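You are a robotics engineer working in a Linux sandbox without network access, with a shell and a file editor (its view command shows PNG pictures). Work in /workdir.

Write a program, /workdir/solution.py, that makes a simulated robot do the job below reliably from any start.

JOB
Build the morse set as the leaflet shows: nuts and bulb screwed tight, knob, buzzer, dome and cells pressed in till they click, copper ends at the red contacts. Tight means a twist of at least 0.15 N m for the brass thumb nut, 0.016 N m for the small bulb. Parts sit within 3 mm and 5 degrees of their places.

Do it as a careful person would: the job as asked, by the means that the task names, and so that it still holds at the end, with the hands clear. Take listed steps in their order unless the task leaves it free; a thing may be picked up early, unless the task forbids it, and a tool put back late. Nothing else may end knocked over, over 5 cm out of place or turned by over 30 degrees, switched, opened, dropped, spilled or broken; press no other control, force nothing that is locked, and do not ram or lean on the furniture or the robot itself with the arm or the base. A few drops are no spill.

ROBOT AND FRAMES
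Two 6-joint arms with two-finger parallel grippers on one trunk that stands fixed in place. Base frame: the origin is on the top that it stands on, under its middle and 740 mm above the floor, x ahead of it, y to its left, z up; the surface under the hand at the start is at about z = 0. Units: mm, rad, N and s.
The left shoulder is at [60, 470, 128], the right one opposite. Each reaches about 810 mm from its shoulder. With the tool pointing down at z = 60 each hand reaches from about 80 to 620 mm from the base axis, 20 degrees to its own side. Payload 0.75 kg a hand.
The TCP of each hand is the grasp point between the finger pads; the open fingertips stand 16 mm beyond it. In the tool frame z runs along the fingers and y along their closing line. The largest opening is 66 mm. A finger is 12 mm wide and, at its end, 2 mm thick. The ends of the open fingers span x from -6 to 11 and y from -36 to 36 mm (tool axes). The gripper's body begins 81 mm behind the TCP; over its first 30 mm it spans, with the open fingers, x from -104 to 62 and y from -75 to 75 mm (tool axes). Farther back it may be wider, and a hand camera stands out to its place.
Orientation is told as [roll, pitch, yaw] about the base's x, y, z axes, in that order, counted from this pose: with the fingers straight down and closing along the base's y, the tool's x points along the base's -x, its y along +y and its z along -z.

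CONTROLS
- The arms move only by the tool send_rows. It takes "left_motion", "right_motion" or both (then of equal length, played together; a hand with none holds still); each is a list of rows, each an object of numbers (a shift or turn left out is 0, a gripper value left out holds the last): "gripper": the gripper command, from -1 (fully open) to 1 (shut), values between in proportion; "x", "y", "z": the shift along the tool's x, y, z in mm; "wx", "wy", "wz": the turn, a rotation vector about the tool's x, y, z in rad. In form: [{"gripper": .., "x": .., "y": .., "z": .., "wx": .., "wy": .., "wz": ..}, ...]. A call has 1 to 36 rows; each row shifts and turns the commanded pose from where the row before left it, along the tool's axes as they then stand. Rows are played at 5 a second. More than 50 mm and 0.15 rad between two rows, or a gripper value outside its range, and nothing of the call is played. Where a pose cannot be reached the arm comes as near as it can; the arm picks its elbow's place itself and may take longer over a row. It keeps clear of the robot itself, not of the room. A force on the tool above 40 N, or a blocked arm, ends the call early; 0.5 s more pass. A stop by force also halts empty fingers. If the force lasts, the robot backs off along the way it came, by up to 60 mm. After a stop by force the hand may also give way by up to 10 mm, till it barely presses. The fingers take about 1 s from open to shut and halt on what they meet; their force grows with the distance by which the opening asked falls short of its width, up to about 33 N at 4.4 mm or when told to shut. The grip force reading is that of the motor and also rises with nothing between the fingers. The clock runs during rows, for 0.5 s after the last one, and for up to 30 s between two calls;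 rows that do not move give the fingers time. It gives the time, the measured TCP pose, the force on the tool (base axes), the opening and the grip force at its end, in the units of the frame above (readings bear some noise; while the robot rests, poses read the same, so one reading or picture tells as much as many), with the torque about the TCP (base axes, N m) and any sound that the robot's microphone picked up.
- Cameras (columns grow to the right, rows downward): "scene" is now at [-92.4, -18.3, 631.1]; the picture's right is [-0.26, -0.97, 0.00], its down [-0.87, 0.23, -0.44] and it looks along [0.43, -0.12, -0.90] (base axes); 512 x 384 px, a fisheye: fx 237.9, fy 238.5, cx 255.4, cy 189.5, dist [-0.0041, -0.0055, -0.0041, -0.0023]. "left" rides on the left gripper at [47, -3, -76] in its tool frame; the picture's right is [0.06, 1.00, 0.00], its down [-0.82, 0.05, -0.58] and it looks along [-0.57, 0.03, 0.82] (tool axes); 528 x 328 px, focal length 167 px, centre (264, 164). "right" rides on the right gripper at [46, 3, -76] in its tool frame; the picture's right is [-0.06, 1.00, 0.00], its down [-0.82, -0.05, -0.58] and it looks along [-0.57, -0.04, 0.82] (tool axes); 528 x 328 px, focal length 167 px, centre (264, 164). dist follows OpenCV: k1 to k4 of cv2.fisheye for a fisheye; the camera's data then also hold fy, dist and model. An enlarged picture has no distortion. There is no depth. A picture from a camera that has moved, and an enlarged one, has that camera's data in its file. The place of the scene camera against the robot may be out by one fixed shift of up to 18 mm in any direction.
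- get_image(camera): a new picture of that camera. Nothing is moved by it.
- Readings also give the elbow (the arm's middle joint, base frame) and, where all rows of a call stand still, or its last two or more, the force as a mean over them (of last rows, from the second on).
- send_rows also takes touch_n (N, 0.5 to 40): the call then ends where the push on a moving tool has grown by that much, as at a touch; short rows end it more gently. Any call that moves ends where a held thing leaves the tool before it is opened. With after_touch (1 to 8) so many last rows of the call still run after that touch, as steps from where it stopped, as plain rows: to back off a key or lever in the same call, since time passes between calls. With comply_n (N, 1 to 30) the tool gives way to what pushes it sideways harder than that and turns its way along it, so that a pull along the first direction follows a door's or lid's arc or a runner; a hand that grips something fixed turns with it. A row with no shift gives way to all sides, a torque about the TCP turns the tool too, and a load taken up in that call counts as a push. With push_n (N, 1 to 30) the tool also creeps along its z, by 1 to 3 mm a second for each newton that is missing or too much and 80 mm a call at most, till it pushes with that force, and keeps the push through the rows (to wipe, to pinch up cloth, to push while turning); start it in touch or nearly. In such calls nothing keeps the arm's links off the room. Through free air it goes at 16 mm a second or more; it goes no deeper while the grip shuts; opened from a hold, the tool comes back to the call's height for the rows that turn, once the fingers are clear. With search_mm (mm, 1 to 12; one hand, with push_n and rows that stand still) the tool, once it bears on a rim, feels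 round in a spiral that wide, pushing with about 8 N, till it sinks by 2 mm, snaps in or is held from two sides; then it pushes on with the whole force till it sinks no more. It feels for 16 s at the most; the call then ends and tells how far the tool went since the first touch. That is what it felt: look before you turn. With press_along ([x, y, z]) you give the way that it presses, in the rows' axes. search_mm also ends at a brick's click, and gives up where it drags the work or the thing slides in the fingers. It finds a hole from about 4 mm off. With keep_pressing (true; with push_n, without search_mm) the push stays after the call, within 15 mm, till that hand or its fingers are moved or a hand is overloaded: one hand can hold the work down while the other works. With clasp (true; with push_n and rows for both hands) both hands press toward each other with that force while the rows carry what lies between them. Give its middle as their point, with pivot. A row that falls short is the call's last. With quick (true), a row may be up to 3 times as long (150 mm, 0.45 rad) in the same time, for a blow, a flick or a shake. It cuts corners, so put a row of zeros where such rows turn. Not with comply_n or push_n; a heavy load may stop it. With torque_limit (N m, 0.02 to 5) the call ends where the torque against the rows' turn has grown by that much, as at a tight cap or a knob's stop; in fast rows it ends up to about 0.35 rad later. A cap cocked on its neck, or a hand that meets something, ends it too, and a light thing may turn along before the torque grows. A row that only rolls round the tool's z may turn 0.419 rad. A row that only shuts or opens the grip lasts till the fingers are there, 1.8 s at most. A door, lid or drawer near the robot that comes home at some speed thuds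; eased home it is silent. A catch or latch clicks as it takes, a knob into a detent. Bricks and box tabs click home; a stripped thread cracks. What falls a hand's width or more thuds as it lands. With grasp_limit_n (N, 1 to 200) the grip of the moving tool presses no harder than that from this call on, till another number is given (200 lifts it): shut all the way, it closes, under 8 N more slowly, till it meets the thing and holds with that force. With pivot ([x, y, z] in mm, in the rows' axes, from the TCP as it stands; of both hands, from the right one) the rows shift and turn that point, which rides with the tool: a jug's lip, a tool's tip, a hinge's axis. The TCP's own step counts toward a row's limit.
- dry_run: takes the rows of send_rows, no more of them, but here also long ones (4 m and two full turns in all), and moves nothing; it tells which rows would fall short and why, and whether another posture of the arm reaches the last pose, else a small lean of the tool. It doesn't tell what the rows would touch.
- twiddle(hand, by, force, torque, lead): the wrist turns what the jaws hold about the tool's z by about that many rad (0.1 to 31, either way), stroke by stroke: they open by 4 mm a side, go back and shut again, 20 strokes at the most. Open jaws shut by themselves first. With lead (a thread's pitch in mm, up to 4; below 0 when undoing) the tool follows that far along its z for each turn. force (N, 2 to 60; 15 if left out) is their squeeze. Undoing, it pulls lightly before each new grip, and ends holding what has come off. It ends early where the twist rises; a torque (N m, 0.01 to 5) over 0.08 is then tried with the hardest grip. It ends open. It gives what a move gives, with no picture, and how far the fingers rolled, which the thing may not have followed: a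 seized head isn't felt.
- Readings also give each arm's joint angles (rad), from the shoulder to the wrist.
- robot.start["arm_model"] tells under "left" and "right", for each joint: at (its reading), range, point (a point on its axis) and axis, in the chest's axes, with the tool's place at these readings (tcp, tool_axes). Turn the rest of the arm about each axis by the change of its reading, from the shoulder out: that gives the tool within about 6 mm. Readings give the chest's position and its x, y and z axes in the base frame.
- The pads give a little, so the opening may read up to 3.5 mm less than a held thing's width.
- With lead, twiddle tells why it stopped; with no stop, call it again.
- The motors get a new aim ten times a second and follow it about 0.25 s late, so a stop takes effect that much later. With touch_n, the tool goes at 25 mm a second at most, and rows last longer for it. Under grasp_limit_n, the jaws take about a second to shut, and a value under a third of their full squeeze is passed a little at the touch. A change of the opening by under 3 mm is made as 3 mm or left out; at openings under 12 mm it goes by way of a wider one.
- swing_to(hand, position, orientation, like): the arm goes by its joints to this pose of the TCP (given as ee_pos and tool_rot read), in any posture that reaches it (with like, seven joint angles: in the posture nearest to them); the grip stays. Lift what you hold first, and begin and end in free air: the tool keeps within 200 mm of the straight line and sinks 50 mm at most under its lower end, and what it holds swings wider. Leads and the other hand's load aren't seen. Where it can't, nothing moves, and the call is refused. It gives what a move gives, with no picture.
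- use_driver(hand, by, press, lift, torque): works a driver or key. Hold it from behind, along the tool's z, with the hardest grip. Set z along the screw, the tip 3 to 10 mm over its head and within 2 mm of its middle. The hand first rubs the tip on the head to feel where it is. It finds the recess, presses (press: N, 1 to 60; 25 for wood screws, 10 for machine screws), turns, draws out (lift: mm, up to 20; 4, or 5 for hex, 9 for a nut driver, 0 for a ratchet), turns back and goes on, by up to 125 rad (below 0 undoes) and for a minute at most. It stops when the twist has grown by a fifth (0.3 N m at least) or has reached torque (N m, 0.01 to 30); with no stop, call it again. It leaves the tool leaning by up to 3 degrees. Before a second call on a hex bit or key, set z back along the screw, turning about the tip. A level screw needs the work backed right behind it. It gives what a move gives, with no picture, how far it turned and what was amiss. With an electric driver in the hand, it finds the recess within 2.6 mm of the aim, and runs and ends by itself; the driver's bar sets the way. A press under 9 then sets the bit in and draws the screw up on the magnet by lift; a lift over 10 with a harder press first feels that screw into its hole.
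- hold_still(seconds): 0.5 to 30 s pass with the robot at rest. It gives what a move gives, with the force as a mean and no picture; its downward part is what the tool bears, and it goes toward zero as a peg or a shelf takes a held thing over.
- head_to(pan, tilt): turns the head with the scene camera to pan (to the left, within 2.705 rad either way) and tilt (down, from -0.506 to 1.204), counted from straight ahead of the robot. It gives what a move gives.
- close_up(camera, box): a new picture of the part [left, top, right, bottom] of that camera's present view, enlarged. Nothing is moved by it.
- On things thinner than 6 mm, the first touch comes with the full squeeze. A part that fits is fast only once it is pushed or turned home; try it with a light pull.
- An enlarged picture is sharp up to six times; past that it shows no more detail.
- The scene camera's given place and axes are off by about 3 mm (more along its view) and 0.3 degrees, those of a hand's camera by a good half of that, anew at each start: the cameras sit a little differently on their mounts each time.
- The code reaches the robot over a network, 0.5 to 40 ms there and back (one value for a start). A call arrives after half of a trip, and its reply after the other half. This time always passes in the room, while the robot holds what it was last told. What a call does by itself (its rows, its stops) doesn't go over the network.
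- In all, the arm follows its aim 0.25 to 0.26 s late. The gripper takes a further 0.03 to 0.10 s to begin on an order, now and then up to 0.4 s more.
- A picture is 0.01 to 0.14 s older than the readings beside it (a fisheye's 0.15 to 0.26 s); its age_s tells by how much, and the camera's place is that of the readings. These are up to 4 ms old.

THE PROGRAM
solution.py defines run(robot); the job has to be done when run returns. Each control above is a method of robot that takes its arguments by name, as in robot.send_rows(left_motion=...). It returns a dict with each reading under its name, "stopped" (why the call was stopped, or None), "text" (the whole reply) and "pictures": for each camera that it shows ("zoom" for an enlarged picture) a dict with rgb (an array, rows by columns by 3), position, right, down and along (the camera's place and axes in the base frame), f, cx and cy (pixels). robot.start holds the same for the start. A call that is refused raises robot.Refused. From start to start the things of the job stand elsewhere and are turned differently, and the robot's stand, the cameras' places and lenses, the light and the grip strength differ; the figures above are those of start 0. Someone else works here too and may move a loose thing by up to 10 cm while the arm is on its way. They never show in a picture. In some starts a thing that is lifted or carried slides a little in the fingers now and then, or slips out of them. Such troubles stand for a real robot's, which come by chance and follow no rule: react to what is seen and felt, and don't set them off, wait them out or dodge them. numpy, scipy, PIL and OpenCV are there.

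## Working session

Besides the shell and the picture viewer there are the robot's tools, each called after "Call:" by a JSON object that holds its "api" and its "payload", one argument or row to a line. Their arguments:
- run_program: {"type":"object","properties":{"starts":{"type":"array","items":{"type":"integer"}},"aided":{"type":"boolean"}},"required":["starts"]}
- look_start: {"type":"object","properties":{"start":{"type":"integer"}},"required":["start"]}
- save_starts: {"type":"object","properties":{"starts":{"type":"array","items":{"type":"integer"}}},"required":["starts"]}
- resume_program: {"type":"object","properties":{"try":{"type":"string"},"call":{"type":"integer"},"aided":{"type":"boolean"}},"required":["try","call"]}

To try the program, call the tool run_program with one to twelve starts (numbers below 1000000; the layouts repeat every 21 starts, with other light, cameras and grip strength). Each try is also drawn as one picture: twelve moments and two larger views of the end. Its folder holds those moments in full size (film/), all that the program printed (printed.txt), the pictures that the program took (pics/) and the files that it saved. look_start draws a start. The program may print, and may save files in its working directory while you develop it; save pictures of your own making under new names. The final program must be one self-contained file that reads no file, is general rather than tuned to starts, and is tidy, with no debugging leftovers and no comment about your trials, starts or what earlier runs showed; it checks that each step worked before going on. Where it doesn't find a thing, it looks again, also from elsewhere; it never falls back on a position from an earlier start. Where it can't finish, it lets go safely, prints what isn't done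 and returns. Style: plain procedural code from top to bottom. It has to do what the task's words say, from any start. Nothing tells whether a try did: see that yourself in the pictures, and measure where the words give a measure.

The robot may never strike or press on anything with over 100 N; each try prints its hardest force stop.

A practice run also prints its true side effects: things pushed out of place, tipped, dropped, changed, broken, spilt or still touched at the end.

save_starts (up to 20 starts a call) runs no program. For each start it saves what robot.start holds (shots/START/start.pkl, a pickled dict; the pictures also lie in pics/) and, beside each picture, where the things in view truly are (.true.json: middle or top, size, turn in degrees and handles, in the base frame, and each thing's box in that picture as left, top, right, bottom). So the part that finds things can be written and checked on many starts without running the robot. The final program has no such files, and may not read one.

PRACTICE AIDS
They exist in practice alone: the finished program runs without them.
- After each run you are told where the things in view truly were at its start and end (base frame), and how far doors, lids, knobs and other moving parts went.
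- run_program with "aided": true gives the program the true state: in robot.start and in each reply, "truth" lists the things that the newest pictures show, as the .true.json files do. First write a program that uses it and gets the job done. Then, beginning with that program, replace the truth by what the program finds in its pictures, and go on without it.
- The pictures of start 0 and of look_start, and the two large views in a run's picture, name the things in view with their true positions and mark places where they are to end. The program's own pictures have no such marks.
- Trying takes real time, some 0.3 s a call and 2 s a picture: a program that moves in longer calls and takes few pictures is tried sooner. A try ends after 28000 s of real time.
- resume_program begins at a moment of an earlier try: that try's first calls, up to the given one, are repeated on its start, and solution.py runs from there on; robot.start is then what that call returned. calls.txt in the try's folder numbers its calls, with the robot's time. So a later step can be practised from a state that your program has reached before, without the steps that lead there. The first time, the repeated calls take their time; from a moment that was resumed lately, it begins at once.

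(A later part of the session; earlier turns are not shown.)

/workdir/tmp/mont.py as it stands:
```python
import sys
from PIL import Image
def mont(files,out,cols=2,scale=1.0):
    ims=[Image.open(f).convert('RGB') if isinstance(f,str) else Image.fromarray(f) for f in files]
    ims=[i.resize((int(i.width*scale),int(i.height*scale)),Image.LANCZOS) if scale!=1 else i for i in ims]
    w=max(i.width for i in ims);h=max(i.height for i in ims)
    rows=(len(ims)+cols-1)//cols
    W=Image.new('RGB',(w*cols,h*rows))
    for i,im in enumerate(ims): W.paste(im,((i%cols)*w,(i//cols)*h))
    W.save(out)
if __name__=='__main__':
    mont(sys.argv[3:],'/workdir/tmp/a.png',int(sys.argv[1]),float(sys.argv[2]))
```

Call:
{"api": "run_program", "payload": {
  "starts": [1],
  "aided": true
}}

```text
start 1: the program ran to its end; ended at 1 s after 6 calls; force stops 0; side effects: none; picture: runs/004_start1/film.png
truly, at the start (base frame, mm): morse board middle [183.0, -18.0, 20.0], turned -90.0 degrees; spacer block middle [233.0, 190.0, 10.0], turned 0.0 degrees; brass strip middle [165.0, 265.0, 21.0], turned 0.0 degrees; brass thumb nut middle [153.0, 189.0, 11.0], turned 90.0 degrees; brass thumb nut middle [107.0, 189.0, 11.0], turned 90.0 degrees; round cell middle [218.0, -271.0, 17.0], turned -92.0 degrees; round cell middle [215.0, -341.0, 17.0], turned 88.0 degrees; key knob middle [62.0, 189.0, 15.0], turned 90.0 degrees; buzzer middle [143.0, -263.0, 14.0], turned 88.0 degrees; lamp dome middle [140.0, -343.0, 23.0], turned 88.0 degrees; orange t-shirt middle [289.0, 547.0, 31.0], its own corners (two of the hem, then the upper outer ends) [[321.0, 558.0, 9.0], [295.0, 565.0, 1.0], [231.0, 633.0, 1.0], [316.0, 447.0, 2.0]], the middle of its top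 edge [245.0, 530.0, 2.0], 21% lying open; buzzer parts tray middle [167.0, -304.0, 7.0], turned -92.0 degrees; magnifying glass middle [630.0, 560.0, 9.0], turned -65.0 degrees; tape measure middle [650.0, -530.0, 33.0], turned -70.0 degrees; key parts tray middle [165.0, 225.0, 10.0], turned -90.0 degrees; morse set leaflet middle [415.0, -15.0, 133.0], turned -89.0 degrees
truly, at the end (base frame, mm): morse board middle [183.0, -18.0, 20.0], turned -90.0 degrees; spacer block middle [233.0, 190.0, 10.0], turned 0.0 degrees; brass strip middle [165.0, 265.0, 21.0], turned 0.0 degrees; brass thumb nut middle [153.0, 189.0, 11.0], turned 90.0 degrees; brass thumb nut middle [107.0, 189.0, 11.0], turned 90.0 degrees; round cell middle [218.0, -271.0, 17.0], turned -92.0 degrees; round cell middle [215.0, -341.0, 17.0], turned 88.0 degrees; key knob middle [62.0, 189.0, 15.0], turned 90.0 degrees; buzzer middle [143.0, -263.0, 14.0], turned 88.0 degrees; small bulb middle [97.0, -301.0, 19.0], turned 88.0 degrees; lamp dome middle [140.0, -343.0, 23.0], turned 88.0 degrees; orange t-shirt middle [289.0, 547.0, 31.0], its own corners (two of the hem, then the upper outer ends) [[321.0, 558.0, 9.0], [295.0, 565.0, 1.0], [231.0, 633.0, 1.0], [316.0, 447.0, 2.0]], the middle of its top edge [245.0, 530.0, 2.0], 21% lying open; buzzer parts tray middle [167.0, -304.0, 7.0], turned -92.0 degrees; magnifying glass middle [630.0, 560.0, 9.0], turned -65.0 degrees; tape measure middle [650.0, -530.0, 33.0], turned -70.0 degrees; key parts tray middle [165.0, 225.0, 10.0], turned -90.0 degrees
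 1204.7, 'cx': -317.0, 'cy': 308.3, 'age_s': 0.165, 'rgb': (512, 512, 3)}
[{'name': 'morse board', 'centre': [183.0, -18.0, 20.0], 'size': [250.0, 170.0, 39.0], 'yaw': -90.0, 'tilt': 0, 'foot_top_z': [0.0, 39.0]}, {'name': 'spacer block', 'centre': [233.0, 190.0, 10.0], 'size': [85.0, 22.0, 12.0], 'yaw': 0.0, 'tilt': 0, 'foot_top_z': [4.0, 16.0]}, {'name': 'brass strip', 'centre': [165.0, 265.0, 21.0], 'size': [210.0, 20.0, 10.0], 'yaw': 0.0, 'tilt': 0, 'foot_top_z': [16.0, 26.0]}, {'name': 'brass thumb nut', 'centre': [153.0, 189.0, 11.0], 'size': [25.0, 25.0, 14.0], 'yaw': 90.0, 'tilt': 0, 'foot_top_z': [4.0, 19.0]}, {'name': 'brass thumb nut', 'centre': [107.0, 189.0, 11.0], 'size': [25.0, 25.0, 14.0], 'yaw': 90.0, 'tilt': 0, 'foot_top_z': [4.0, 19.0]}, {'name': 'round cell', 'centre': [218.0, -271.0, 17.0], 'size': [26.0, 50.0, 26.0], 'yaw': -92.0, 'tilt': 0, 'foot_top_z': [4.0, 30.0]}, {'name': 'round cell', 'centre': [215.0, -341.0, 17.0], 'size': [26.0, 50.0, 26.0], 'yaw': 88.0, 'tilt': 0, 'foot_top_z': [4.0, 30.0]}, {'name': 'key knob', 'centre': [62.0, 189.0, 15.0], 'size': [30.0, 30.0, 21.0], 'yaw': 90.0, 'tilt': 0, 'foot_top_z': [4.0, 25.0]}, {'name': 'buzzer', 'centre': [143.0, -263.0, 14.0], 'size': [30.0, 30.0, 20.0], 'yaw': 88.0, 'tilt': 0, 'foot_top_z': [4.0, 24.0]}, {'name': 'small bulb', 'centre': [97.0, -301.0, 19.0], 'size': [13.0, 13.0, 30.0], 'yaw': 88.0, 'tilt': 0, 'foot_top_z': [4.0, 34.0]}, {'name': 'lamp dome', 'centre': [140.0, -343.0, 23.0], 'size': [30.0, 30.0, 38.0], 'yaw': 88.0, 'tilt': 0, 'foot_top_z': [4.0, 42.0]}, {'name': 'orange t-shirt', 'centre': [289.0, 547.0, 31.0], 'corners': [[196.0, 498.0, 1.0], [387.0, 470.0, 18.0], [378.0, 568.0, 74.0], [218.0, 651.0, 2.0]], 'top_z': 101.0, 'own_corners': [[321.0, 558.0, 9.0], [295.0, 565.0, 1.0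], [231.0, 633.0, 1.0], [316.0, 447.0, 2.0]], 'lies_open': 0.21, 'neck': [245.0, 530.0, 2.0]}, {'name': 'buzzer parts tray', 'centre': [167.0, -304.0, 7.0], 'size': [170.0, 220.0, 13.0], 'yaw': -92.0, 'tilt': 0, 'foot_top_z': [0.0, 13.0]}, {'name': 'magnifying glass', 'centre': [630.0, 560.0, 9.0], 'size': [190.0, 83.0, 18.0], 'yaw': -65.0, 'tilt': 0, 'foot_top_z': [0.0, 18.0], 'handles': [[610.0, 603.0, 9.0]]}, {'name': 'tape measure', 'centre': [650.0, -530.0, 33.0], 'size': [72.0, 32.0, 67.0], 'yaw': -70.0, 'tilt': 1, 'foot_top_z': [0.0, 67.0]}, {'name': 'key parts tray', 'centre': [165.0, 225.0, 10.0], 'size': [170.0, 270.0, 19.0], 'yaw': -90.0, 'tilt': 0, 'foot_top_z': [0.0, 19.0]}]
```

```bash
cd /workdir; head -c 700 runs/004_start1/printed.txt; ls runs/004_start1/pics; python3 tmp/mont.py 2 1.4 runs/004_start1/pics/00[3-6]_zoom.png
```

```text
dict_keys(['stopped', 'text', 'time', 'left_ee_pos', 'left_tool_rot', 'left_wrist_force', 'left_moment', 'left_width', 'left_grip_force', 'left_joint angles', 'left_elbow', 'right_ee_pos', 'right_tool_rot', 'right_wrist_force', 'right_moment', 'right_width', 'right_grip_force', 'right_joint angles', 'right_elbow', 'chest position', 'chest axes', 'head pan, tilt', 'truth', 'pictures', 'arm_model'])
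[{'name': 'morse board', 'centre': [183.0, -18.0, 20.0], 'size': [250.0, 170.0, 39.0], 'yaw': -90.0, 'tilt': 0, 'foot_top_z': [0.0, 39.0]}, {'name': 'spacer block', 'centre': [233.0, 190.0, 10.0], 'size': [85.0, 22.0, 12.0], 'yaw': 0.0, 'tilt': 0, 'foot_top_z': [4.0, 16.0]}, {'name': 'brass strip',000_left.json
000_left.png
000_right.json
000_right.png
000_scene.json
000_scene.png
002_scene.json
002_scene.png
003_zoom.json
003_zoom.png
004_zoom.json
004_zoom.png
005_zoom.json
005_zoom.png
006_zoom.json
006_zoom.png
```

View /workdir/tmp/a.png

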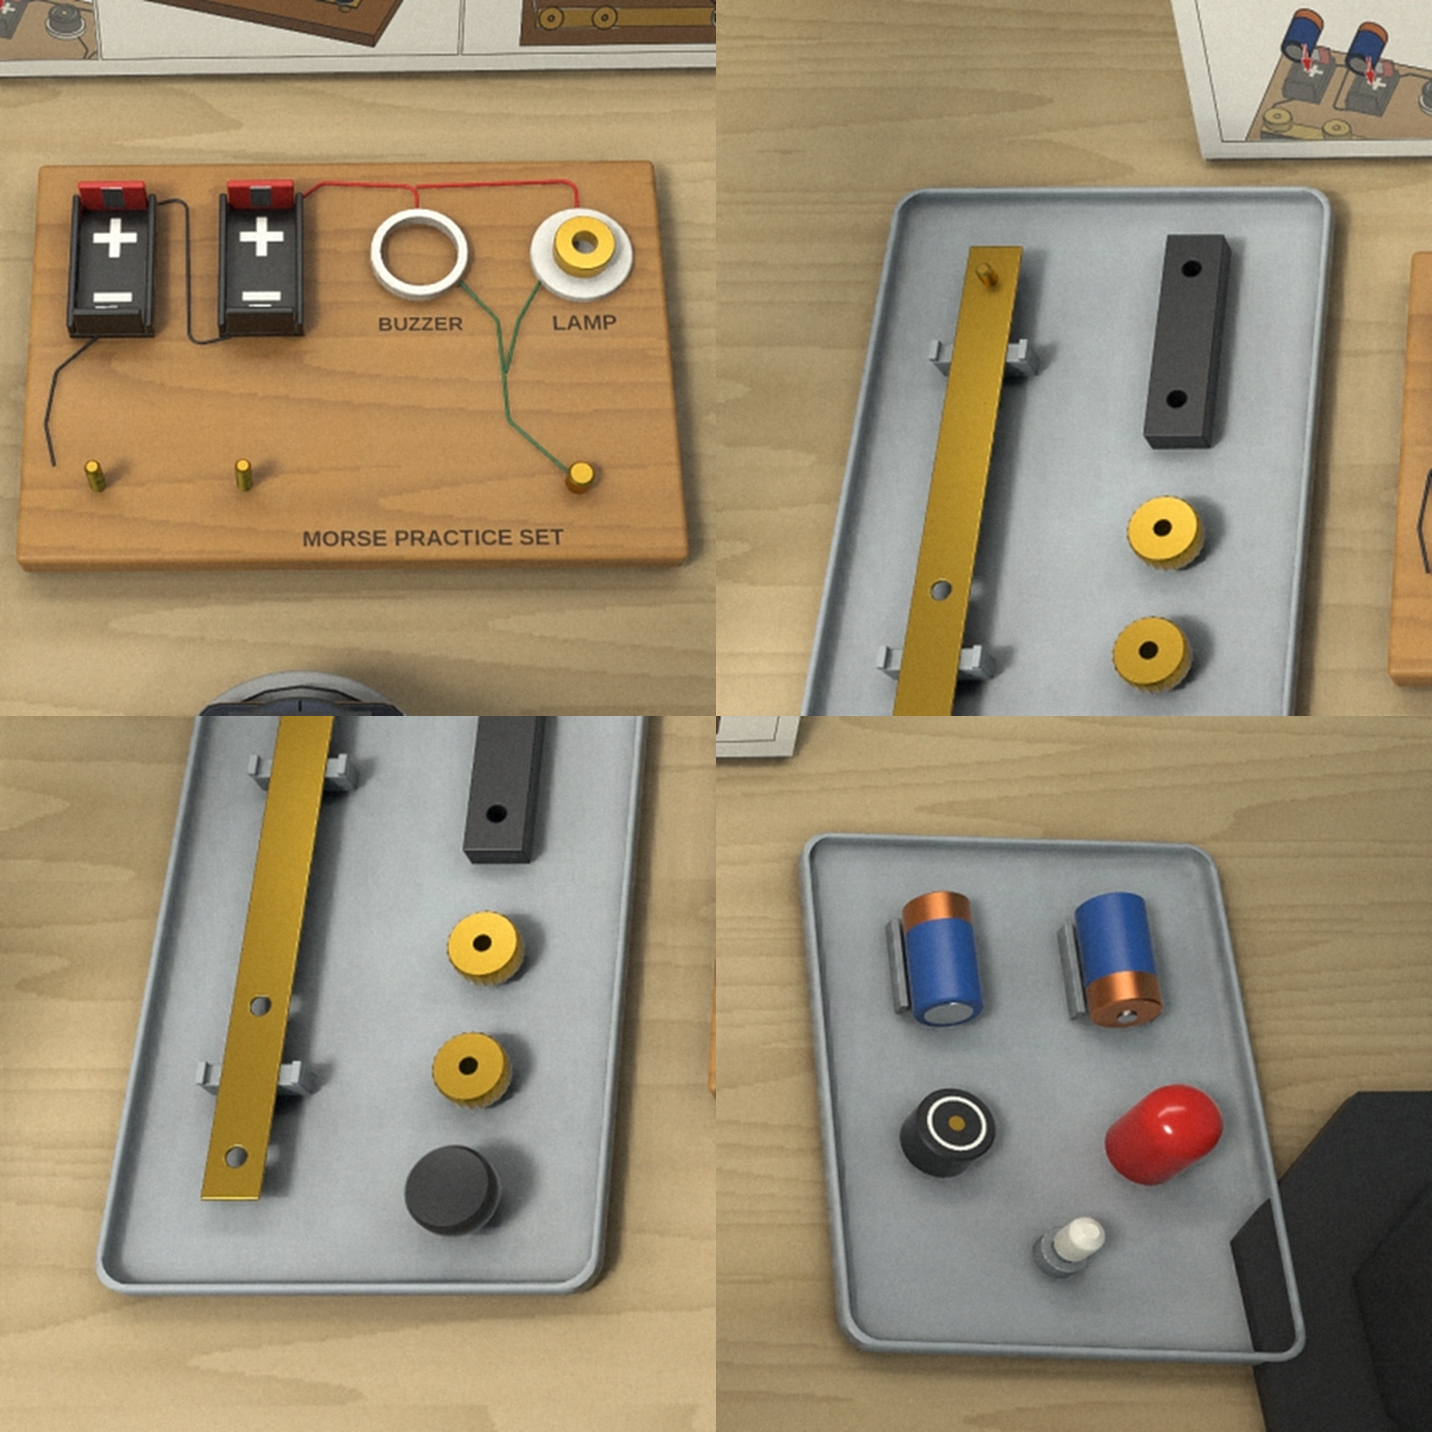

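```bash
cd /workdir; cat > solution.py <<'E'
import numpy as np, pickle, os, time, sys
from scipy.spatial.transform import Rotation as Rot
R0=np.diag([-1.,1,-1])
def rot(rpy): return Rot.from_euler('xyz',rpy).as_matrix()@R0
def pose(r,h): return np.array(r[h+'_ee_pos']), rot(r[h+'_tool_rot'])
def rows_to(p0,Ra,p1,Rb,step=40,ang=0.12,extra=0):
    rv=Rot.from_matrix(Ra.T@Rb).as_rotvec()
    n=max(1,int(np.ceil(max(np.linalg.norm(p1-p0)/step,np.linalg.norm(rv)/ang))))
    rows=[];R=Ra
    for i in range(n):
        d=R.T@(p1-p0)/n
        rows.append(dict(x=d[0],y=d[1],z=d[2],wx=rv[0]/n,wy=rv[1]/n,wz=rv[2]/n))
        R=R@Rot.from_rotvec(rv/n).as_matrix()
    return [{k:float(v) for k,v in r.items()} for r in rows]+[{}]*extra
def run(robot):
    print(os.getcwd(), os.listdir('.'), sys.version, os.cpu_count(), [a for a in dir(robot) if not a.startswith('_')])
    r=robot.head_to(pan=0.0, tilt=1.2)
    h='left'
    p,R=pose(r,h)
    def show(tag,r):
        print(tag,r['time'],r[h+'_ee_pos'],r[h+'_tool_rot'],r[h+'_wrist_force'],r[h+'_joint angles'],r['stopped'],list(r.get('pictures',{})))
    for tp in [(200,250,200),(150,30,140)]:
        tp=np.array(tp,float)
        t=time.time()
        r=robot.send_rows(left_motion=rows_to(p,R,tp,R0)); p,R=tp,R0
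        show(tp,r); print(time.time()-t)
    print(r['text'])
    for i in range(3):
        r=robot.send_rows(left_motion=[{'x':0}]); show('zero',r)
    r=robot.get_image(camera='left')
    r=robot.close_up(camera='left',box=[164,0,364,200]); print(r['text'])
    for ax in 'xyz':
      for s in (1,-1):
        for i in range(8):
            r=robot.send_rows(left_motion=[{ax:s*1.0}]); show(f'{ax}{s}',r)
    r=robot.get_image(camera='scene')
E
```

```text
(no output)
```

Call:
{"api": "run_program", "payload": {
  "starts": [1]
}}

```text
start 1: the program ran to its end; ended at 41 s after 57 calls; force stops 0; side effects: none; picture: runs/005_start1/film.png
truly, at the start (base frame, mm): morse board middle [183.0, -18.0, 20.0], turned -90.0 degrees; spacer block middle [233.0, 190.0, 10.0], turned 0.0 degrees; brass strip middle [165.0, 265.0, 21.0], turned 0.0 degrees; brass thumb nut middle [153.0, 189.0, 11.0], turned 90.0 degrees; brass thumb nut middle [107.0, 189.0, 11.0], turned 90.0 degrees; round cell middle [218.0, -271.0, 17.0], turned -92.0 degrees; round cell middle [215.0, -341.0, 17.0], turned 88.0 degrees; key knob middle [62.0, 189.0, 15.0], turned 90.0 degrees; buzzer middle [143.0, -263.0, 14.0], turned 88.0 degrees; lamp dome middle [140.0, -343.0, 23.0], turned 88.0 degrees; orange t-shirt middle [289.0, 547.0, 31.0], its own corners (two of the hem, then the upper outer ends) [[321.0, 558.0, 9.0], [295.0, 565.0, 1.0], [231.0, 633.0, 1.0], [316.0, 447.0, 2.0]], the middle of its top edge [245.0, 530.0, 2.0], 21% lying open; buzzer parts tray middle [167.0, -304.0, 7.0], turned -92.0 degrees; magnifying glass middle [630.0, 560.0, 9.0], turned -65.0 degrees; tape measure middle [650.0, -530.0, 33.0], turned -70.0 degrees; key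 parts tray middle [165.0, 225.0, 10.0], turned -90.0 degrees; morse set leaflet middle [415.0, -15.0, 133.0], turned -89.0 degrees
truly, at the end (base frame, mm): morse board middle [183.0, -18.0, 20.0], turned -90.0 degrees; spacer block middle [233.0, 190.0, 10.0], turned 0.0 degrees; brass strip middle [165.0, 265.0, 21.0], turned 0.0 degrees; brass thumb nut middle [153.0, 189.0, 11.0], turned 90.0 degrees; brass thumb nut middle [107.0, 189.0, 11.0], turned 90.0 degrees; round cell middle [218.0, -271.0, 17.0], turned -92.0 degrees; round cell middle [215.0, -341.0, 17.0], turned 88.0 degrees; key knob middle [62.0, 189.0, 15.0], turned 90.0 degrees; buzzer middle [143.0, -263.0, 14.0], turned 88.0 degrees; lamp dome middle [140.0, -343.0, 23.0], turned 88.0 degrees; key parts tray middle [165.0, 225.0, 10.0], turned -90.0 degrees; morse set leaflet middle [415.0, -15.0, 133.0], turned -89.0 degrees; buzzer parts tray middle [167.0, -304.0, 7.0], turned -92.0 degrees; tape measure middle [650.0, -530.0, 33.0], turned -70.0 degrees; offcut bin middle [620.0, -680.0, 63.0], turned -90.0 degrees
-0.007, 0.002] [-1.8, 7.4, -4.4] [1.368, 0.339, 0.0, 1.443, -0.01, 1.388, 1.372] None []
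y-1 28.4 [151.6, 34.4, 130.9] [0.023, -0.007, 0.002] [-1.6, 9.1, -3.9] [1.368, 0.339, 0.0, 1.436, -0.01, 1.388, 1.372] None []
y-1 29.1 [151.7, 34.3, 131.0] [0.023, -0.007, 0.002] [-1.4, 9.8, -3.7] [1.368, 0.339, 0.0, 1.436, -0.012, 1.388, 1.372] None []
y-1 29.8 [152.0, 32.8, 133.9] [0.017, -0.009, 0.002] [-2.0, 12.2, -3.2] [1.368, 0.339, 0.0, 1.428, -0.012, 1.393, 1.372] None []
z1 30.5 [152.1, 32.3, 133.8] [0.017, -0.009, 0.002] [-0.6, 6.8, -1.1] [1.368, 0.339, 0.0, 1.424, -0.012, 1.393, 1.372] None []
z1 31.2 [152.2, 31.9, 133.7] [0.017, -0.009, 0.002] [-0.5, 5.0, 1.8] [1.368, 0.339, 0.0, 1.424, -0.012, 1.393, 1.372] None []
z1 31.9 [152.3, 31.4, 133.3] [0.016, -0.009, 0.002] [-1.8, 4.3, 2.1] [1.368, 0.34, 0.0, 1.424, -0.012, 1.389, 1.372] None []
z1 32.6 [152.3, 31.3, 133.3] [0.014, -0.009, 0.002] [-0.2, 0.4, 2.2] [1.368, 0.34, 0.0, 1.424, -0.012, 1.388, 1.372] None []
z1 33.3 [152.3, 30.7, 132.0] [0.01, -0.011, 0.002] [1.0, -2.9, 4.4] [1.368, 0.34, 0.0, 1.429, -0.012, 1.381, 1.372] None []
z1 34.0 [152.4, 30.3, 131.2] [0.009, -0.011, 0.002] [0.5, -1.1, 4.7] [1.368, 0.34, 0.0, 1.431, -0.012, 1.375, 1.372] None []
z1 34.7 [152.6, 30.2, 130.2] [0.009, -0.011, 0.002] [-0.2, -1.7, 4.1] [1.368, 0.342, 0.0, 1.431, -0.012, 1.375, 1.372] None []
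z1 35.4 [152.6, 30.3, 130.0] [0.009, -0.011, 0.002] [0.8, -0.7, 3.5] [1.368, 0.342, 0.0, 1.431, -0.012, 1.374, 1.372] None []
z-1 36.1 [152.5, 30.1, 129.0] [0.012, -0.011, 0.002] [-0.2, 4.0, 1.4] [1.368, 0.346, 0.0, 1.431, -0.012, 1.374, 1.372] None []
z-1 36.8 [152.4, 30.3, 129.0] [0.012, -0.011, 0.002] [-0.7, 7.9, -1.1] [1.368, 0.346, 0.0, 1.431, -0.012, 1.375, 1.372] None []
z-1 37.5 [152.4, 30.4, 129.0] [0.014, -0.01, 0.002] [-0.7, 1.4, -0.5] [1.368, 0.346, 0.0, 1.431, -0.012, 1.377, 1.372] None []
z-1 38.2 [152.2, 31.5, 129.0] [0.02, -0.009, 0.002] [-1.7, 8.0, -2.2] [1.368, 0.346, 0.0, 1.431, -0.012, 1.381, 1.372] None []
z-1 39.0 [152.2, 32.1, 129.1] [0.021, -0.009, 0.002] [-2.3, 10.0, -3.1] [1.368, 0.346, 0.0, 1.431, -0.012, 1.384, 1.372] None []
z-1 39.6 [152.1, 32.4, 129.2] [0.023, -0.007, 0.001] [-2.1, 7.4, -3.6] [1.368, 0.346, 0.0, 1.431, -0.012, 1.388, 1.372] None []
z-1 40.4 [151.8, 32.9, 129.5] [0.026, -0.007, 0.002] [-1.3, 8.0, -4.7] [1.368, 0.346, 0.0, 1.429, -0.012, 1.391, 1.372] None []
z-1 41.1 [152.1, 32.4, 130.5] [0.025, -0.007, 0.002] [-2.5, 9.1, -4.7] [1.368, 0.346, 0.0, 1.426, -0.012, 1.393, 1.372] None []
```

```bash
cd /workdir; d=$(ls -d runs/* | tail -1); cat $d/printed.txt | cut -c1-260; ls $d $d/pics
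```

```text
/workdir/runs/005_start1 ['.link', 'solution.py', 'printed.txt', 'pics'] 3.13.15 (main, Aug  5 2026, 12:25:43) [GCC 15.3.0] 2 ['Refused', 'start']
[200. 250. 200.] 3.4 [202.7, 252.0, 199.6] [0.002, -0.007, 0.002] [0.9, -1.6, 3.9] [0.995, -0.321, 0.0, 2.0, -0.005, 1.461, 0.997] None []
0.9051804542541504
[150.  30. 140.] 5.1 [152.6, 34.7, 135.2] [0.018, -0.007, -0.002] [-2.1, 10.6, -3.9] [1.367, 0.33, 0.0, 1.433, -0.01, 1.395, 1.365] None []
1.0615553855895996
time: 5.1
left_ee_pos: [152.6, 34.7, 135.2]
left_tool_rot: [0.018, -0.007, -0.002]
left_wrist_force: [-2.1, 10.6, -3.9]
left_moment: [-0.26, 0.04, -0.03]
left_width: 66.0
left_grip_force: 0.0
left_joint angles: [1.367, 0.33, 0.0, 1.433, -0.01, 1.395, 1.365]
left_elbow: [91.0, 320.0, 392.0]
right_ee_pos: [370.7, -408.8, 290.3]
right_tool_rot: [-0.004, 0.014, -0.002]
right_wrist_force: [0.8, 0.6, 0.4]
right_moment: [-0.08, -0.02, -0.03]
right_width: 66.0
right_grip_force: 0.0
right_joint angles: [0.195, -0.113, 0.0, 1.492, 0.0, 1.778, 0.195]
right_elbow: [84.9, -465.1, 433.2]
left joints allow a turn about the tool's z of: [4.363, -1.571]
chest position: [-0.0, 0.1, 128.0]
chest axes: [[1.0, 0.0, 0.0], [0.0, 1.0, 0.0], [0.0, 0.0, 1.0]]
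head pan, tilt: [0.0, 1.201]
zero 5.8 [152.7, 33.7, 135.3] [0.018, -0.007, 0.0] [-2.4, 12.1, -3.2] [1.367, 0.333, 0.0, 1.428, -0.01, 1.395, 1.367] None []
zero 6.5 [152.7, 33.6, 135.4] [0.018, -0.007, 0.0] [-3.2, 11.6, -3.5] [1.367, 0.333, 0.0, 1.428, -0.01, 1.395, 1.367] None []
zero 7.2 [152.7, 33.5, 135.5] [0.016, -0.007, 0.0] [-2.1, 10.7, -3.0] [1.367, 0.333, 0.0, 1.428, -0.01, 1.395, 1.367] None []
1.64 times; it has an f, cx and cy of its own
x1 8.0 [152.8, 33.2, 134.4] [0.019, -0.007, 0.002] [-0.9, 13.0, -2.8] [1.367, 0.337, 0.0, 1.426, -0.01, 1.395, 1.368] None []
x1 8.7 [150.9, 32.9, 134.6] [0.017, -0.007, 0.002] [0.7, 1.8, 1.9] [1.37, 0.337, 0.0, 1.426, -0.01, 1.395, 1.374] None []
x1 9.4 [150.2, 32.5, 134.2] [0.017, -0.007, 0.002] [0.4, 0.1, 1.1] [1.372, 0.337, 0.0, 1.426, -0.01, 1.395, 1.375] None []
x1 10.1 [149.0, 32.4, 134.4] [0.017, -0.007, 0.002] [-1.3, 5.2, -0.9] [1.375, 0.337, 0.0, 1.426, -0.01, 1.395, 1.377] None []
x1 10.8 [147.5, 31.9, 134.3] [0.017, -0.007, 0.0] [-0.5, 6.7, -1.5] [1.379, 0.337, 0.0, 1.426, -0.01, 1.395, 1.381] None []
x1 11.5 [146.7, 31.8, 134.4] [0.017, -0.007, 0.0] [0.8, -0.9, 1.2] [1.381, 0.337, 0.0, 1.426, -0.01, 1.395, 1.382] None []
x1 12.2 [145.9, 31.6, 134.2] [0.017, -0.009, 0.0] [0.5, -3.3, 3.6] [1.382, 0.337, 0.0, 1.426, -0.01, 1.395, 1.384] None []
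x1 12.9 [144.0, 31.1, 134.4] [0.017, -0.009, 0.002] [1.1, -0.8, 0.1] [1.386, 0.337, 0.0, 1.426, -0.01, 1.395, 1.389] None []
x-1 13.6 [144.0, 31.1, 134.4] [0.017, -0.009, 0.002] [-0.8, 4.6, 0.5] [1.386, 0.337, 0.0, 1.426, -0.01, 1.395, 1.389] None []
x-1 14.3 [144.7, 31.3, 134.3] [0.017, -0.009, 0.002] [-0.8, 4.9, 0.0] [1.386, 0.337, 0.0, 1.426, -0.01, 1.395, 1.388] None []
x-1 15.0 [144.8, 31.3, 134.3] [0.017, -0.009, 0.002] [-2.4, 4.9, -1.6] [1.386, 0.337, 0.0, 1.426, -0.01, 1.395, 1.388] None []
x-1 15.7 [146.3, 31.5, 134.2] [0.017, -0.009, 0.002] [-3.4, 12.5, -3.0] [1.382, 0.339, 0.0, 1.426, -0.01, 1.395, 1.384] None []
x-1 16.4 [146.7, 31.5, 134.2] [0.017, -0.009, 0.002] [-2.6, 12.3, -3.3] [1.381, 0.339, 0.0, 1.424, -0.01, 1.395, 1.382] None []
x-1 17.1 [148.2, 31.5, 134.4] [0.017, -0.009, 0.002] [-2.3, 11.8, -4.0] [1.377, 0.339, 0.0, 1.424, -0.01, 1.395, 1.381] None []
x-1 17.8 [148.6, 31.5, 134.5] [0.017, -0.009, 0.002] [-3.2, 11.7, -2.2] [1.377, 0.339, 0.0, 1.422, -0.01, 1.395, 1.379] None []
x-1 18.5 [149.3, 31.5, 134.2] [0.017, -0.009, 0.002] [-2.3, 10.2, -1.0] [1.375, 0.34, 0.0, 1.422, -0.01, 1.395, 1.377] None []
y1 19.2 [150.0, 31.7, 134.2] [0.017, -0.009, 0.002] [-0.8, 2.7, 2.4] [1.374, 0.34, 0.0, 1.422, -0.01, 1.395, 1.375] None []
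y1 19.9 [151.2, 31.7, 134.2] [0.017, -0.009, 0.002] [0.3, -3.2, 3.7] [1.37, 0.34, 0.0, 1.422, -0.01, 1.395, 1.374] None []
y1 20.6 [151.1, 32.5, 132.7] [0.019, -0.009, 0.002] [2.4, -8.3, 3.1] [1.37, 0.34, 0.0, 1.428, -0.01, 1.391, 1.374] None []
y1 21.4 [151.0, 33.2, 132.0] [0.021, -0.007, 0.002] [2.1, -9.3, 2.4] [1.37, 0.34, 0.0, 1.429, -0.01, 1.391, 1.374] None []
y1 22.1 [151.2, 34.6, 130.1] [0.027, -0.007, 0.002] [1.7, -12.7, 2.2] [1.37, 0.34, 0.0, 1.436, -0.01, 1.391, 1.372] None []
y1 22.8 [151.3, 35.2, 129.4] [0.028, -0.005, 0.002] [2.6, -13.3, 1.6] [1.368, 0.34, 0.0, 1.438, -0.01, 1.391, 1.372] None []
y1 23.5 [151.1, 36.1, 127.8] [0.031, -0.005, 0.002] [2.4, -13.5, 1.4] [1.368, 0.339, 0.0, 1.445, -0.01, 1.388, 1.372] None []
y1 24.2 [151.1, 37.0, 126.3] [0.033, -0.005, 0.002] [3.0, -15.1, 1.8] [1.368, 0.339, 0.0, 1.45, -0.01, 1.384, 1.372] None []
y-1 24.9 [151.1, 37.0, 126.4] [0.033, -0.005, 0.002] [3.1, -13.9, 1.0] [1.368, 0.339, 0.0, 1.452, -0.01, 1.384, 1.372] None []
y-1 25.6 [151.1, 37.1, 126.4] [0.033, -0.005, 0.002] [1.5, -7.4, -2.3] [1.368, 0.339, 0.0, 1.452, -0.01, 1.384, 1.372] None []
y-1 26.3 [151.2, 37.1, 126.6] [0.033, -0.005, 0.002] [0.7, -3.0, -1.9] [1.368, 0.339, 0.0, 1.452, -0.01, 1.384, 1.372] None []
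y-1 27.0 [151.2, 37.0, 126.7] [0.033, -0.005, 0.002] [0.3, 3.6, -4.4] [1.368, 0.339, 0.0, 1.452, -0.01, 1.384, 1.372] None []
y-1 27.7 [151.1, 35.8, 129.2] [0.028, -0.007, 0.002] [-1.8, 7.4, -4.4] [1.368, 0.339, 0.0, 1.443, -0.01, 1.388, 1.372] None []
y-1 28.4 [151.6, 34.4, 130.9] [0.023, -0.007, 0.002] [-1.6, 9.1, -3.9] [1.368, 0.339, 0.0, 1.436, -0.01, 1.388, 1.372] None []
y-1 29.1 [151.7, 34.3, 131.0] [0.023, -0.007, 0.002] [-1.4, 9.8, -3.7] [1.368, 0.339, 0.0, 1.436, -0.012, 1.388, 1.372] None []
y-1 29.8 [152.0, 32.8, 133.9] [0.017, -0.009, 0.002] [-2.0, 12.2, -3.2] [1.368, 0.339, 0.0, 1.428, -0.012, 1.393, 1.372] None []
z1 30.5 [152.1, 32.3, 133.8] [0.017, -0.009, 0.002] [-0.6, 6.8, -1.1] [1.368, 0.339, 0.0, 1.424, -0.012, 1.393, 1.372] None []
z1 31.2 [152.2, 31.9, 133.7] [0.017, -0.009, 0.002] [-0.5, 5.0, 1.8] [1.368, 0.339, 0.0, 1.424, -0.012, 1.393, 1.372] None []
z1 31.9 [152.3, 31.4, 133.3] [0.016, -0.009, 0.002] [-1.8, 4.3, 2.1] [1.368, 0.34, 0.0, 1.424, -0.012, 1.389, 1.372] None []
z1 32.6 [152.3, 31.3, 133.3] [0.014, -0.009, 0.002] [-0.2, 0.4, 2.2] [1.368, 0.34, 0.0, 1.424, -0.012, 1.388, 1.372] None []
z1 33.3 [152.3, 30.7, 132.0] [0.01, -0.011, 0.002] [1.0, -2.9, 4.4] [1.368, 0.34, 0.0, 1.429, -0.012, 1.381, 1.372] None []
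z1 34.0 [152.4, 30.3, 131.2] [0.009, -0.011, 0.002] [0.5, -1.1, 4.7] [1.368, 0.34, 0.0, 1.431, -0.012, 1.375, 1.372] None []
z1 34.7 [152.6, 30.2, 130.2] [0.009, -0.011, 0.002] [-0.2, -1.7, 4.1] [1.368, 0.342, 0.0, 1.431, -0.012, 1.375, 1.372] None []
z1 35.4 [152.6, 30.3, 130.0] [0.009, -0.011, 0.002] [0.8, -0.7, 3.5] [1.368, 0.342, 0.0, 1.431, -0.012, 1.374, 1.372] None []
z-1 36.1 [152.5, 30.1, 129.0] [0.012, -0.011, 0.002] [-0.2, 4.0, 1.4] [1.368, 0.346, 0.0, 1.431, -0.012, 1.374, 1.372] None []
z-1 36.8 [152.4, 30.3, 129.0] [0.012, -0.011, 0.002] [-0.7, 7.9, -1.1] [1.368, 0.346, 0.0, 1.431, -0.012, 1.375, 1.372] None []
z-1 37.5 [152.4, 30.4, 129.0] [0.014, -0.01, 0.002] [-0.7, 1.4, -0.5] [1.368, 0.346, 0.0, 1.431, -0.012, 1.377, 1.372] None []
z-1 38.2 [152.2, 31.5, 129.0] [0.02, -0.009, 0.002] [-1.7, 8.0, -2.2] [1.368, 0.346, 0.0, 1.431, -0.012, 1.381, 1.372] None []
z-1 39.0 [152.2, 32.1, 129.1] [0.021, -0.009, 0.002] [-2.3, 10.0, -3.1] [1.368, 0.346, 0.0, 1.431, -0.012, 1.384, 1.372] None []
z-1 39.6 [152.1, 32.4, 129.2] [0.023, -0.007, 0.001] [-2.1, 7.4, -3.6] [1.368, 0.346, 0.0, 1.431, -0.012, 1.388, 1.372] None []
z-1 40.4 [151.8, 32.9, 129.5] [0.026, -0.007, 0.002] [-1.3, 8.0, -4.7] [1.368, 0.346, 0.0, 1.429, -0.012, 1.391, 1.372] None []
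z-1 41.1 [152.1, 32.4, 130.5] [0.025, -0.007, 0.002] [-2.5, 9.1, -4.7] [1.368, 0.346, 0.0, 1.426, -0.012, 1.393, 1.372] None []
runs/005_start1:
calls.txt
film
film.png
pics
printed.txt
solution.py

runs/005_start1/pics:
000_left.json
000_left.png
000_right.json
000_right.png
000_scene.json
000_scene.png
008_left.json
008_left.png
009_zoom.json
009_zoom.png
064_scene.json
064_scene.png
```

```bash
cd /workdir; python3 tmp/mont.py 2 1.3 runs/005_start1/pics/008_left.png runs/005_start1/pics/009_zoom.png runs/005_start1/pics/064_scene.png; cat runs/005_start1/pics/00[89]*.json; ls -la runs/005_start1/; head -20 runs/005_start1/calls.txt
```

```text
{"position": [105.4, 29.3, 210.5], "right": [-0.0598, 0.9981, 0.0155], "down": [0.8132, 0.0398, 0.5806], "along": [0.5788, 0.0474, -0.814], "f": 166.6, "cx": 264.0, "cy": 164.0, "age_s": 0.096}{"position": [105.4, 29.3, 210.5], "right": [-0.0598, 0.9981, 0.0155], "down": [0.8132, 0.0398, 0.5806], "along": [0.5788, 0.0474, -0.814], "f": 273.2, "cx": 264.0, "cy": 269.0, "age_s": 0.116}total 1072
drwxr-xr-x 4 agent agent    4096 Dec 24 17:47 .
drwxr-xr-x 6 agent agent    4096 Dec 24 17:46 ..
-rw-r--r-- 1 agent agent    1117 Jan  1  1970 calls.txt
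drwxr-xr-x 2 agent agent    4096 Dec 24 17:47 film
-rw-r--r-- 1 agent agent 1063832 Jan  1  1970 film.png
drwxr-xr-x 2 agent agent    4096 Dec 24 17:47 pics
-rw-r--r-- 1 agent agent    7709 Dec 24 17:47 printed.txt
-rw-r--r-- 1 agent agent    1668 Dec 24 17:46 solution.py
1 1.3 s head_to
2 3.4 s send_rows
3 5.1 s send_rows
4 5.8 s send_rows
5 6.5 s send_rows
6 7.2 s send_rows
7 7.2 s get_image
8 7.3 s close_up
9 8.0 s send_rows
10 8.7 s send_rows
11 9.4 s send_rows
12 10.1 s send_rows
13 10.8 s send_rows
14 11.5 s send_rows
15 12.2 s send_rows
16 12.9 s send_rows
17 13.6 s send_rows
18 14.3 s send_rows
19 15.0 s send_rows
20 15.7 s send_rows
```

View /workdir/tmp/a.png

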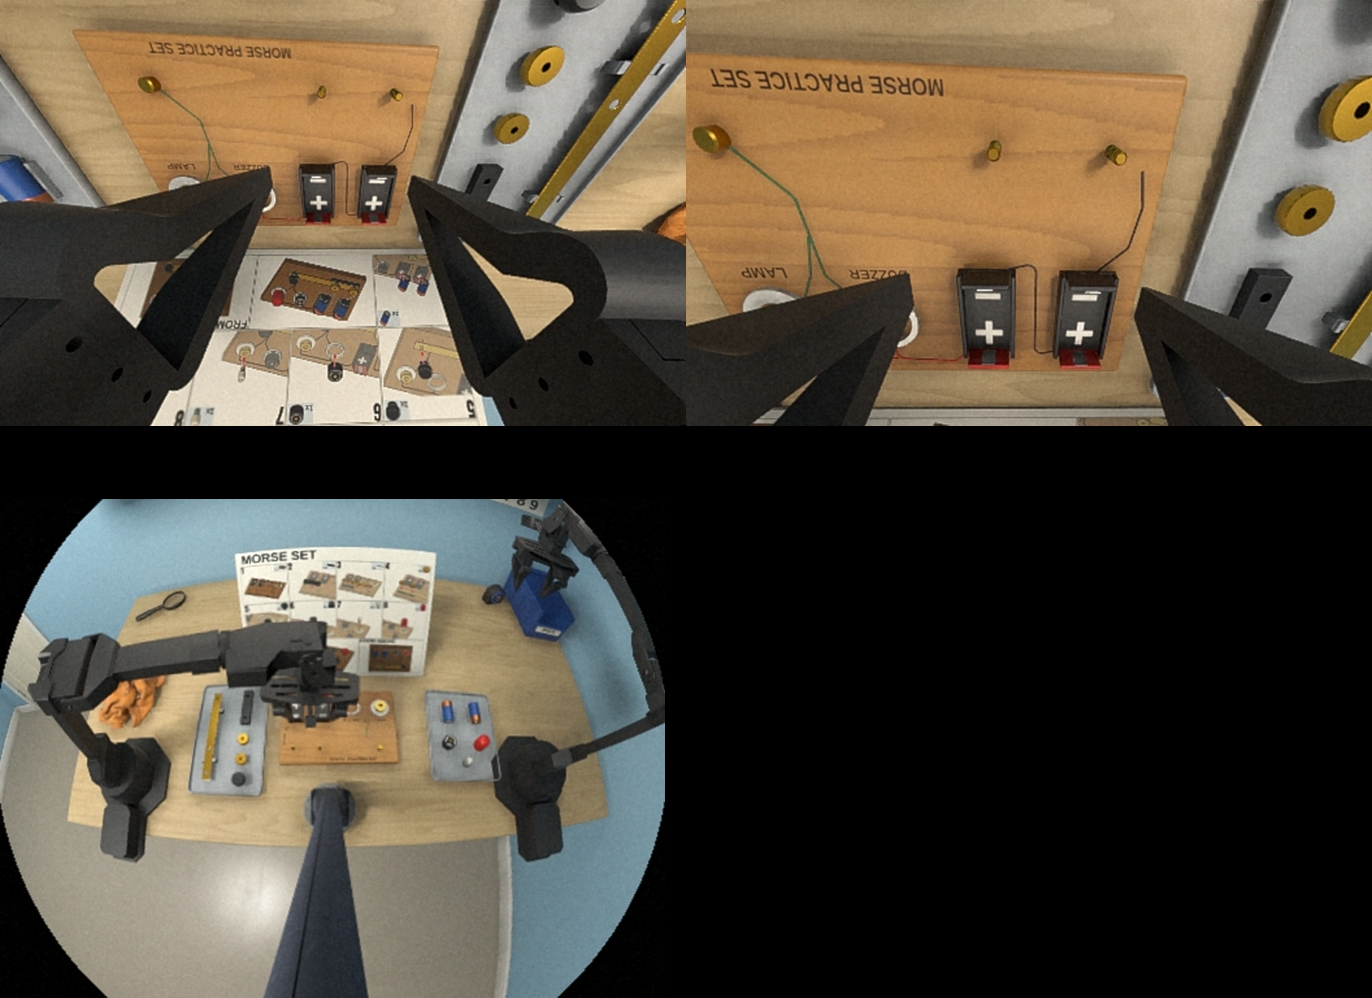

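```bash
mkdir -p /workdir/dev; cd /workdir
cat > dev/x0.py <<'E'
import numpy as np, pickle, os, time, sys
from scipy.spatial.transform import Rotation as Rot
R0=np.diag([-1.,1,-1])
def rot(rpy): return Rot.from_euler('xyz',rpy).as_matrix()@R0
def pose(r,h): return np.array(r[h+'_ee_pos']), rot(r[h+'_tool_rot'])
def rows_to(p0,Ra,p1,Rb,step=30,ang=0.12,extra=0):
    rv=Rot.from_matrix(Ra.T@Rb).as_rotvec()
    n=max(1,int(np.ceil(max(np.linalg.norm(p1-p0)/step,np.linalg.norm(rv)/ang))))
    rows=[];R=Ra
    for i in range(n):
        d=R.T@(p1-p0)/n
        rows.append(dict(x=d[0],y=d[1],z=d[2],wx=rv[0]/n,wy=rv[1]/n,wz=rv[2]/n))
        R=R@Rot.from_rotvec(rv/n).as_matrix()
    return [{k:float(v) for k,v in r.items()} for r in rows]+[{'x':0}]*extra
class Rig:
    def __init__(s,robot):
        s.robot=robot; s.r=robot.start; s.cmd={h:pose(s.r,h) for h in ('left','right')}; s.data=[]; s.f=open('log.txt','w')
    def log(s,*a): print(*a,file=s.f,flush=True)
    def go(s,h,p,rpy=(0,0,0),grip=None,extra=2,**k):
        R=rot(rpy) if np.ndim(rpy)==1 else rpy
        p=np.array(p,float)
        rows=rows_to(*s.cmd[h],p,R,extra=extra)
        if grip is not None: rows[0]=dict(rows[0],gripper=grip)
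        for i in range(0,len(rows),36):
            s.r=r=s.robot.send_rows(**{h+'_motion':rows[i:i+36]},**k)
        s.cmd[h]=(p,R)
        s.log(h,p,np.round(rpy,2).tolist(),r['time'],r[h+'_ee_pos'],r[h+'_tool_rot'],r[h+'_wrist_force'],r[h+'_width'],r['stopped'])
        return r
    def shot(s,cam,box=None,tag=''):
        r=s.robot.get_image(camera=cam) if box is None else s.robot.close_up(camera=cam,box=box)
        p=r['pictures'][cam if box is None else 'zoom']
        s.data.append(dict(tag=tag,cam=cam,pic=p,r={k:v for k,v in s.r.items() if k!='pictures'},cmd=dict(s.cmd)))
        return p
    def save(s): pickle.dump(dict(data=s.data,arm=s.robot.start.get('arm_model')),open('data.pkl','wb'))
def proj(p, X):
    d = np.array(X)-p['position']
    x,y,z = d@p['right'], d@p['down'], d@p['along']
    if 'dist' not in p: return p['cx']+p['f']*x/z,p['cy']+p['f']*y/z
    r=np.hypot(x,y); th=np.arctan2(r,z); k=p['dist']
    td=th*(1+k[0]*th**2+k[1]*th**4+k[2]*th**6+k[3]*th**8)
    return p['cx']+p['f']*td*x/r, p['cy']+p['fy']*td*y/r
E
cat > solution.py <<'E'
import sys; sys.path.insert(0,'/workdir/dev')
from x0 import *
def run(robot):
    g=Rig(robot)
    g.r=robot.head_to(pan=0.0, tilt=1.2)
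    p=g.shot('scene')
    for X,hh in [((183,-18,10),48),((183,40,10),32),((183,-80,10),32),((220,225,10),32),((110,225,10),32),((170,-304,10),40)]:
        u,v=proj(p,X); g.shot('scene',[u-hh,v-hh,u+hh,v+hh])
    def views(h,lst):
        for P,yaw in lst:
            g.go(h,P,(0,0,yaw))
            g.shot(h,tag='full')
            g.shot(h,[164,0,364,200],tag='mid')
            g.shot(h,[214,50,314,150],tag='zoom')
    g.go('left',(200,250,200))
    views('left',[((190,30,150),0),((150,50,80),0),((240,50,90),0),((230,-40,90),0),((180,20,90),-0.8),((190,20,80),-1.57),((140,10,80),-1.57),((160,60,80),1.2),
       ((250,190,70),0),((170,190,70),0),((100,190,70),0),((260,265,70),0),((130,265,70),0)])
    g.go('left',(200,300,200)); g.go('left',(300,450,250))
    g.go('right',(200,-300,200))
    views('right',[((190,-60,150),0),((150,-100,80),0),((240,-100,90),0),((240,-50,90),0),((230,40,90),0),((220,-20,90),1.57),((225,-70,90),1.57),((150,-80,90),1.57),((220,-100,90),-1.2),
       ((230,-300,90),0),((160,-300,90),0),((120,-290,90),0),((150,-260,90),1.2)])
    g.save()
E
```

```text
(no output)
```

Call:
{"api": "run_program", "payload": {
  "starts": [1]
}}

```text
start 1: the program ran to its end; ended at 71 s after 116 calls; force stops 0; side effects: none; picture: runs/006_start1/film.png
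truly, at the start (base frame, mm): morse board middle [183.0, -18.0, 20.0], turned -90.0 degrees; spacer block middle [233.0, 190.0, 10.0], turned 0.0 degrees; brass strip middle [165.0, 265.0, 21.0], turned 0.0 degrees; brass thumb nut middle [153.0, 189.0, 11.0], turned 90.0 degrees; brass thumb nut middle [107.0, 189.0, 11.0], turned 90.0 degrees; round cell middle [218.0, -271.0, 17.0], turned -92.0 degrees; round cell middle [215.0, -341.0, 17.0], turned 88.0 degrees; key knob middle [62.0, 189.0, 15.0], turned 90.0 degrees; buzzer middle [143.0, -263.0, 14.0], turned 88.0 degrees; lamp dome middle [140.0, -343.0, 23.0], turned 88.0 degrees; orange t-shirt middle [289.0, 547.0, 31.0], its own corners (two of the hem, then the upper outer ends) [[321.0, 558.0, 9.0], [295.0, 565.0, 1.0], [231.0, 633.0, 1.0], [316.0, 447.0, 2.0]], the middle of its top edge [245.0, 530.0, 2.0], 21% lying open; buzzer parts tray middle [167.0, -304.0, 7.0], turned -92.0 degrees; magnifying glass middle [630.0, 560.0, 9.0], turned -65.0 degrees; tape measure middle [650.0, -530.0, 33.0], turned -70.0 degrees; key parts tray middle [165.0, 225.0, 10.0], turned -90.0 degrees; morse set leaflet middle [415.0, -15.0, 133.0], turned -89.0 degrees
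truly, at the end (base frame, mm): morse board middle [183.0, -18.0, 20.0], turned -90.0 degrees; spacer block middle [233.0, 190.0, 10.0], turned 0.0 degrees; brass strip middle [165.0, 265.0, 21.0], turned 0.0 degrees; brass thumb nut middle [153.0, 189.0, 11.0], turned 90.0 degrees; brass thumb nut middle [107.0, 189.0, 11.0], turned 90.0 degrees; round cell middle [218.0, -271.0, 17.0], turned -92.0 degrees; round cell middle [215.0, -341.0, 17.0], turned 88.0 degrees; key knob middle [62.0, 189.0, 15.0], turned 90.0 degrees; buzzer middle [143.0, -263.0, 14.0], turned 88.0 degrees; small bulb middle [97.0, -301.0, 19.0], turned 88.0 degrees; lamp dome middle [140.0, -343.0, 23.0], turned 88.0 degrees; buzzer parts tray middle [167.0, -304.0, 7.0], turned -92.0 degrees; orange t-shirt middle [289.0, 547.0, 31.0], its own corners (two of the hem, then the upper outer ends) [[321.0, 558.0, 9.0], [295.0, 565.0, 1.0], [231.0, 633.0, 1.0], [316.0, 447.0, 2.0]], the middle of its top edge [245.0, 530.0, 2.0], 21% lying open; morse set leaflet middle [415.0, -15.0, 133.0], turned -89.0 degrees; key parts tray middle [165.0, 225.0, 10.0], turned -90.0 degrees; magnifying glass middle [630.0, 560.0, 9.0], turned -65.0 degrees
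```

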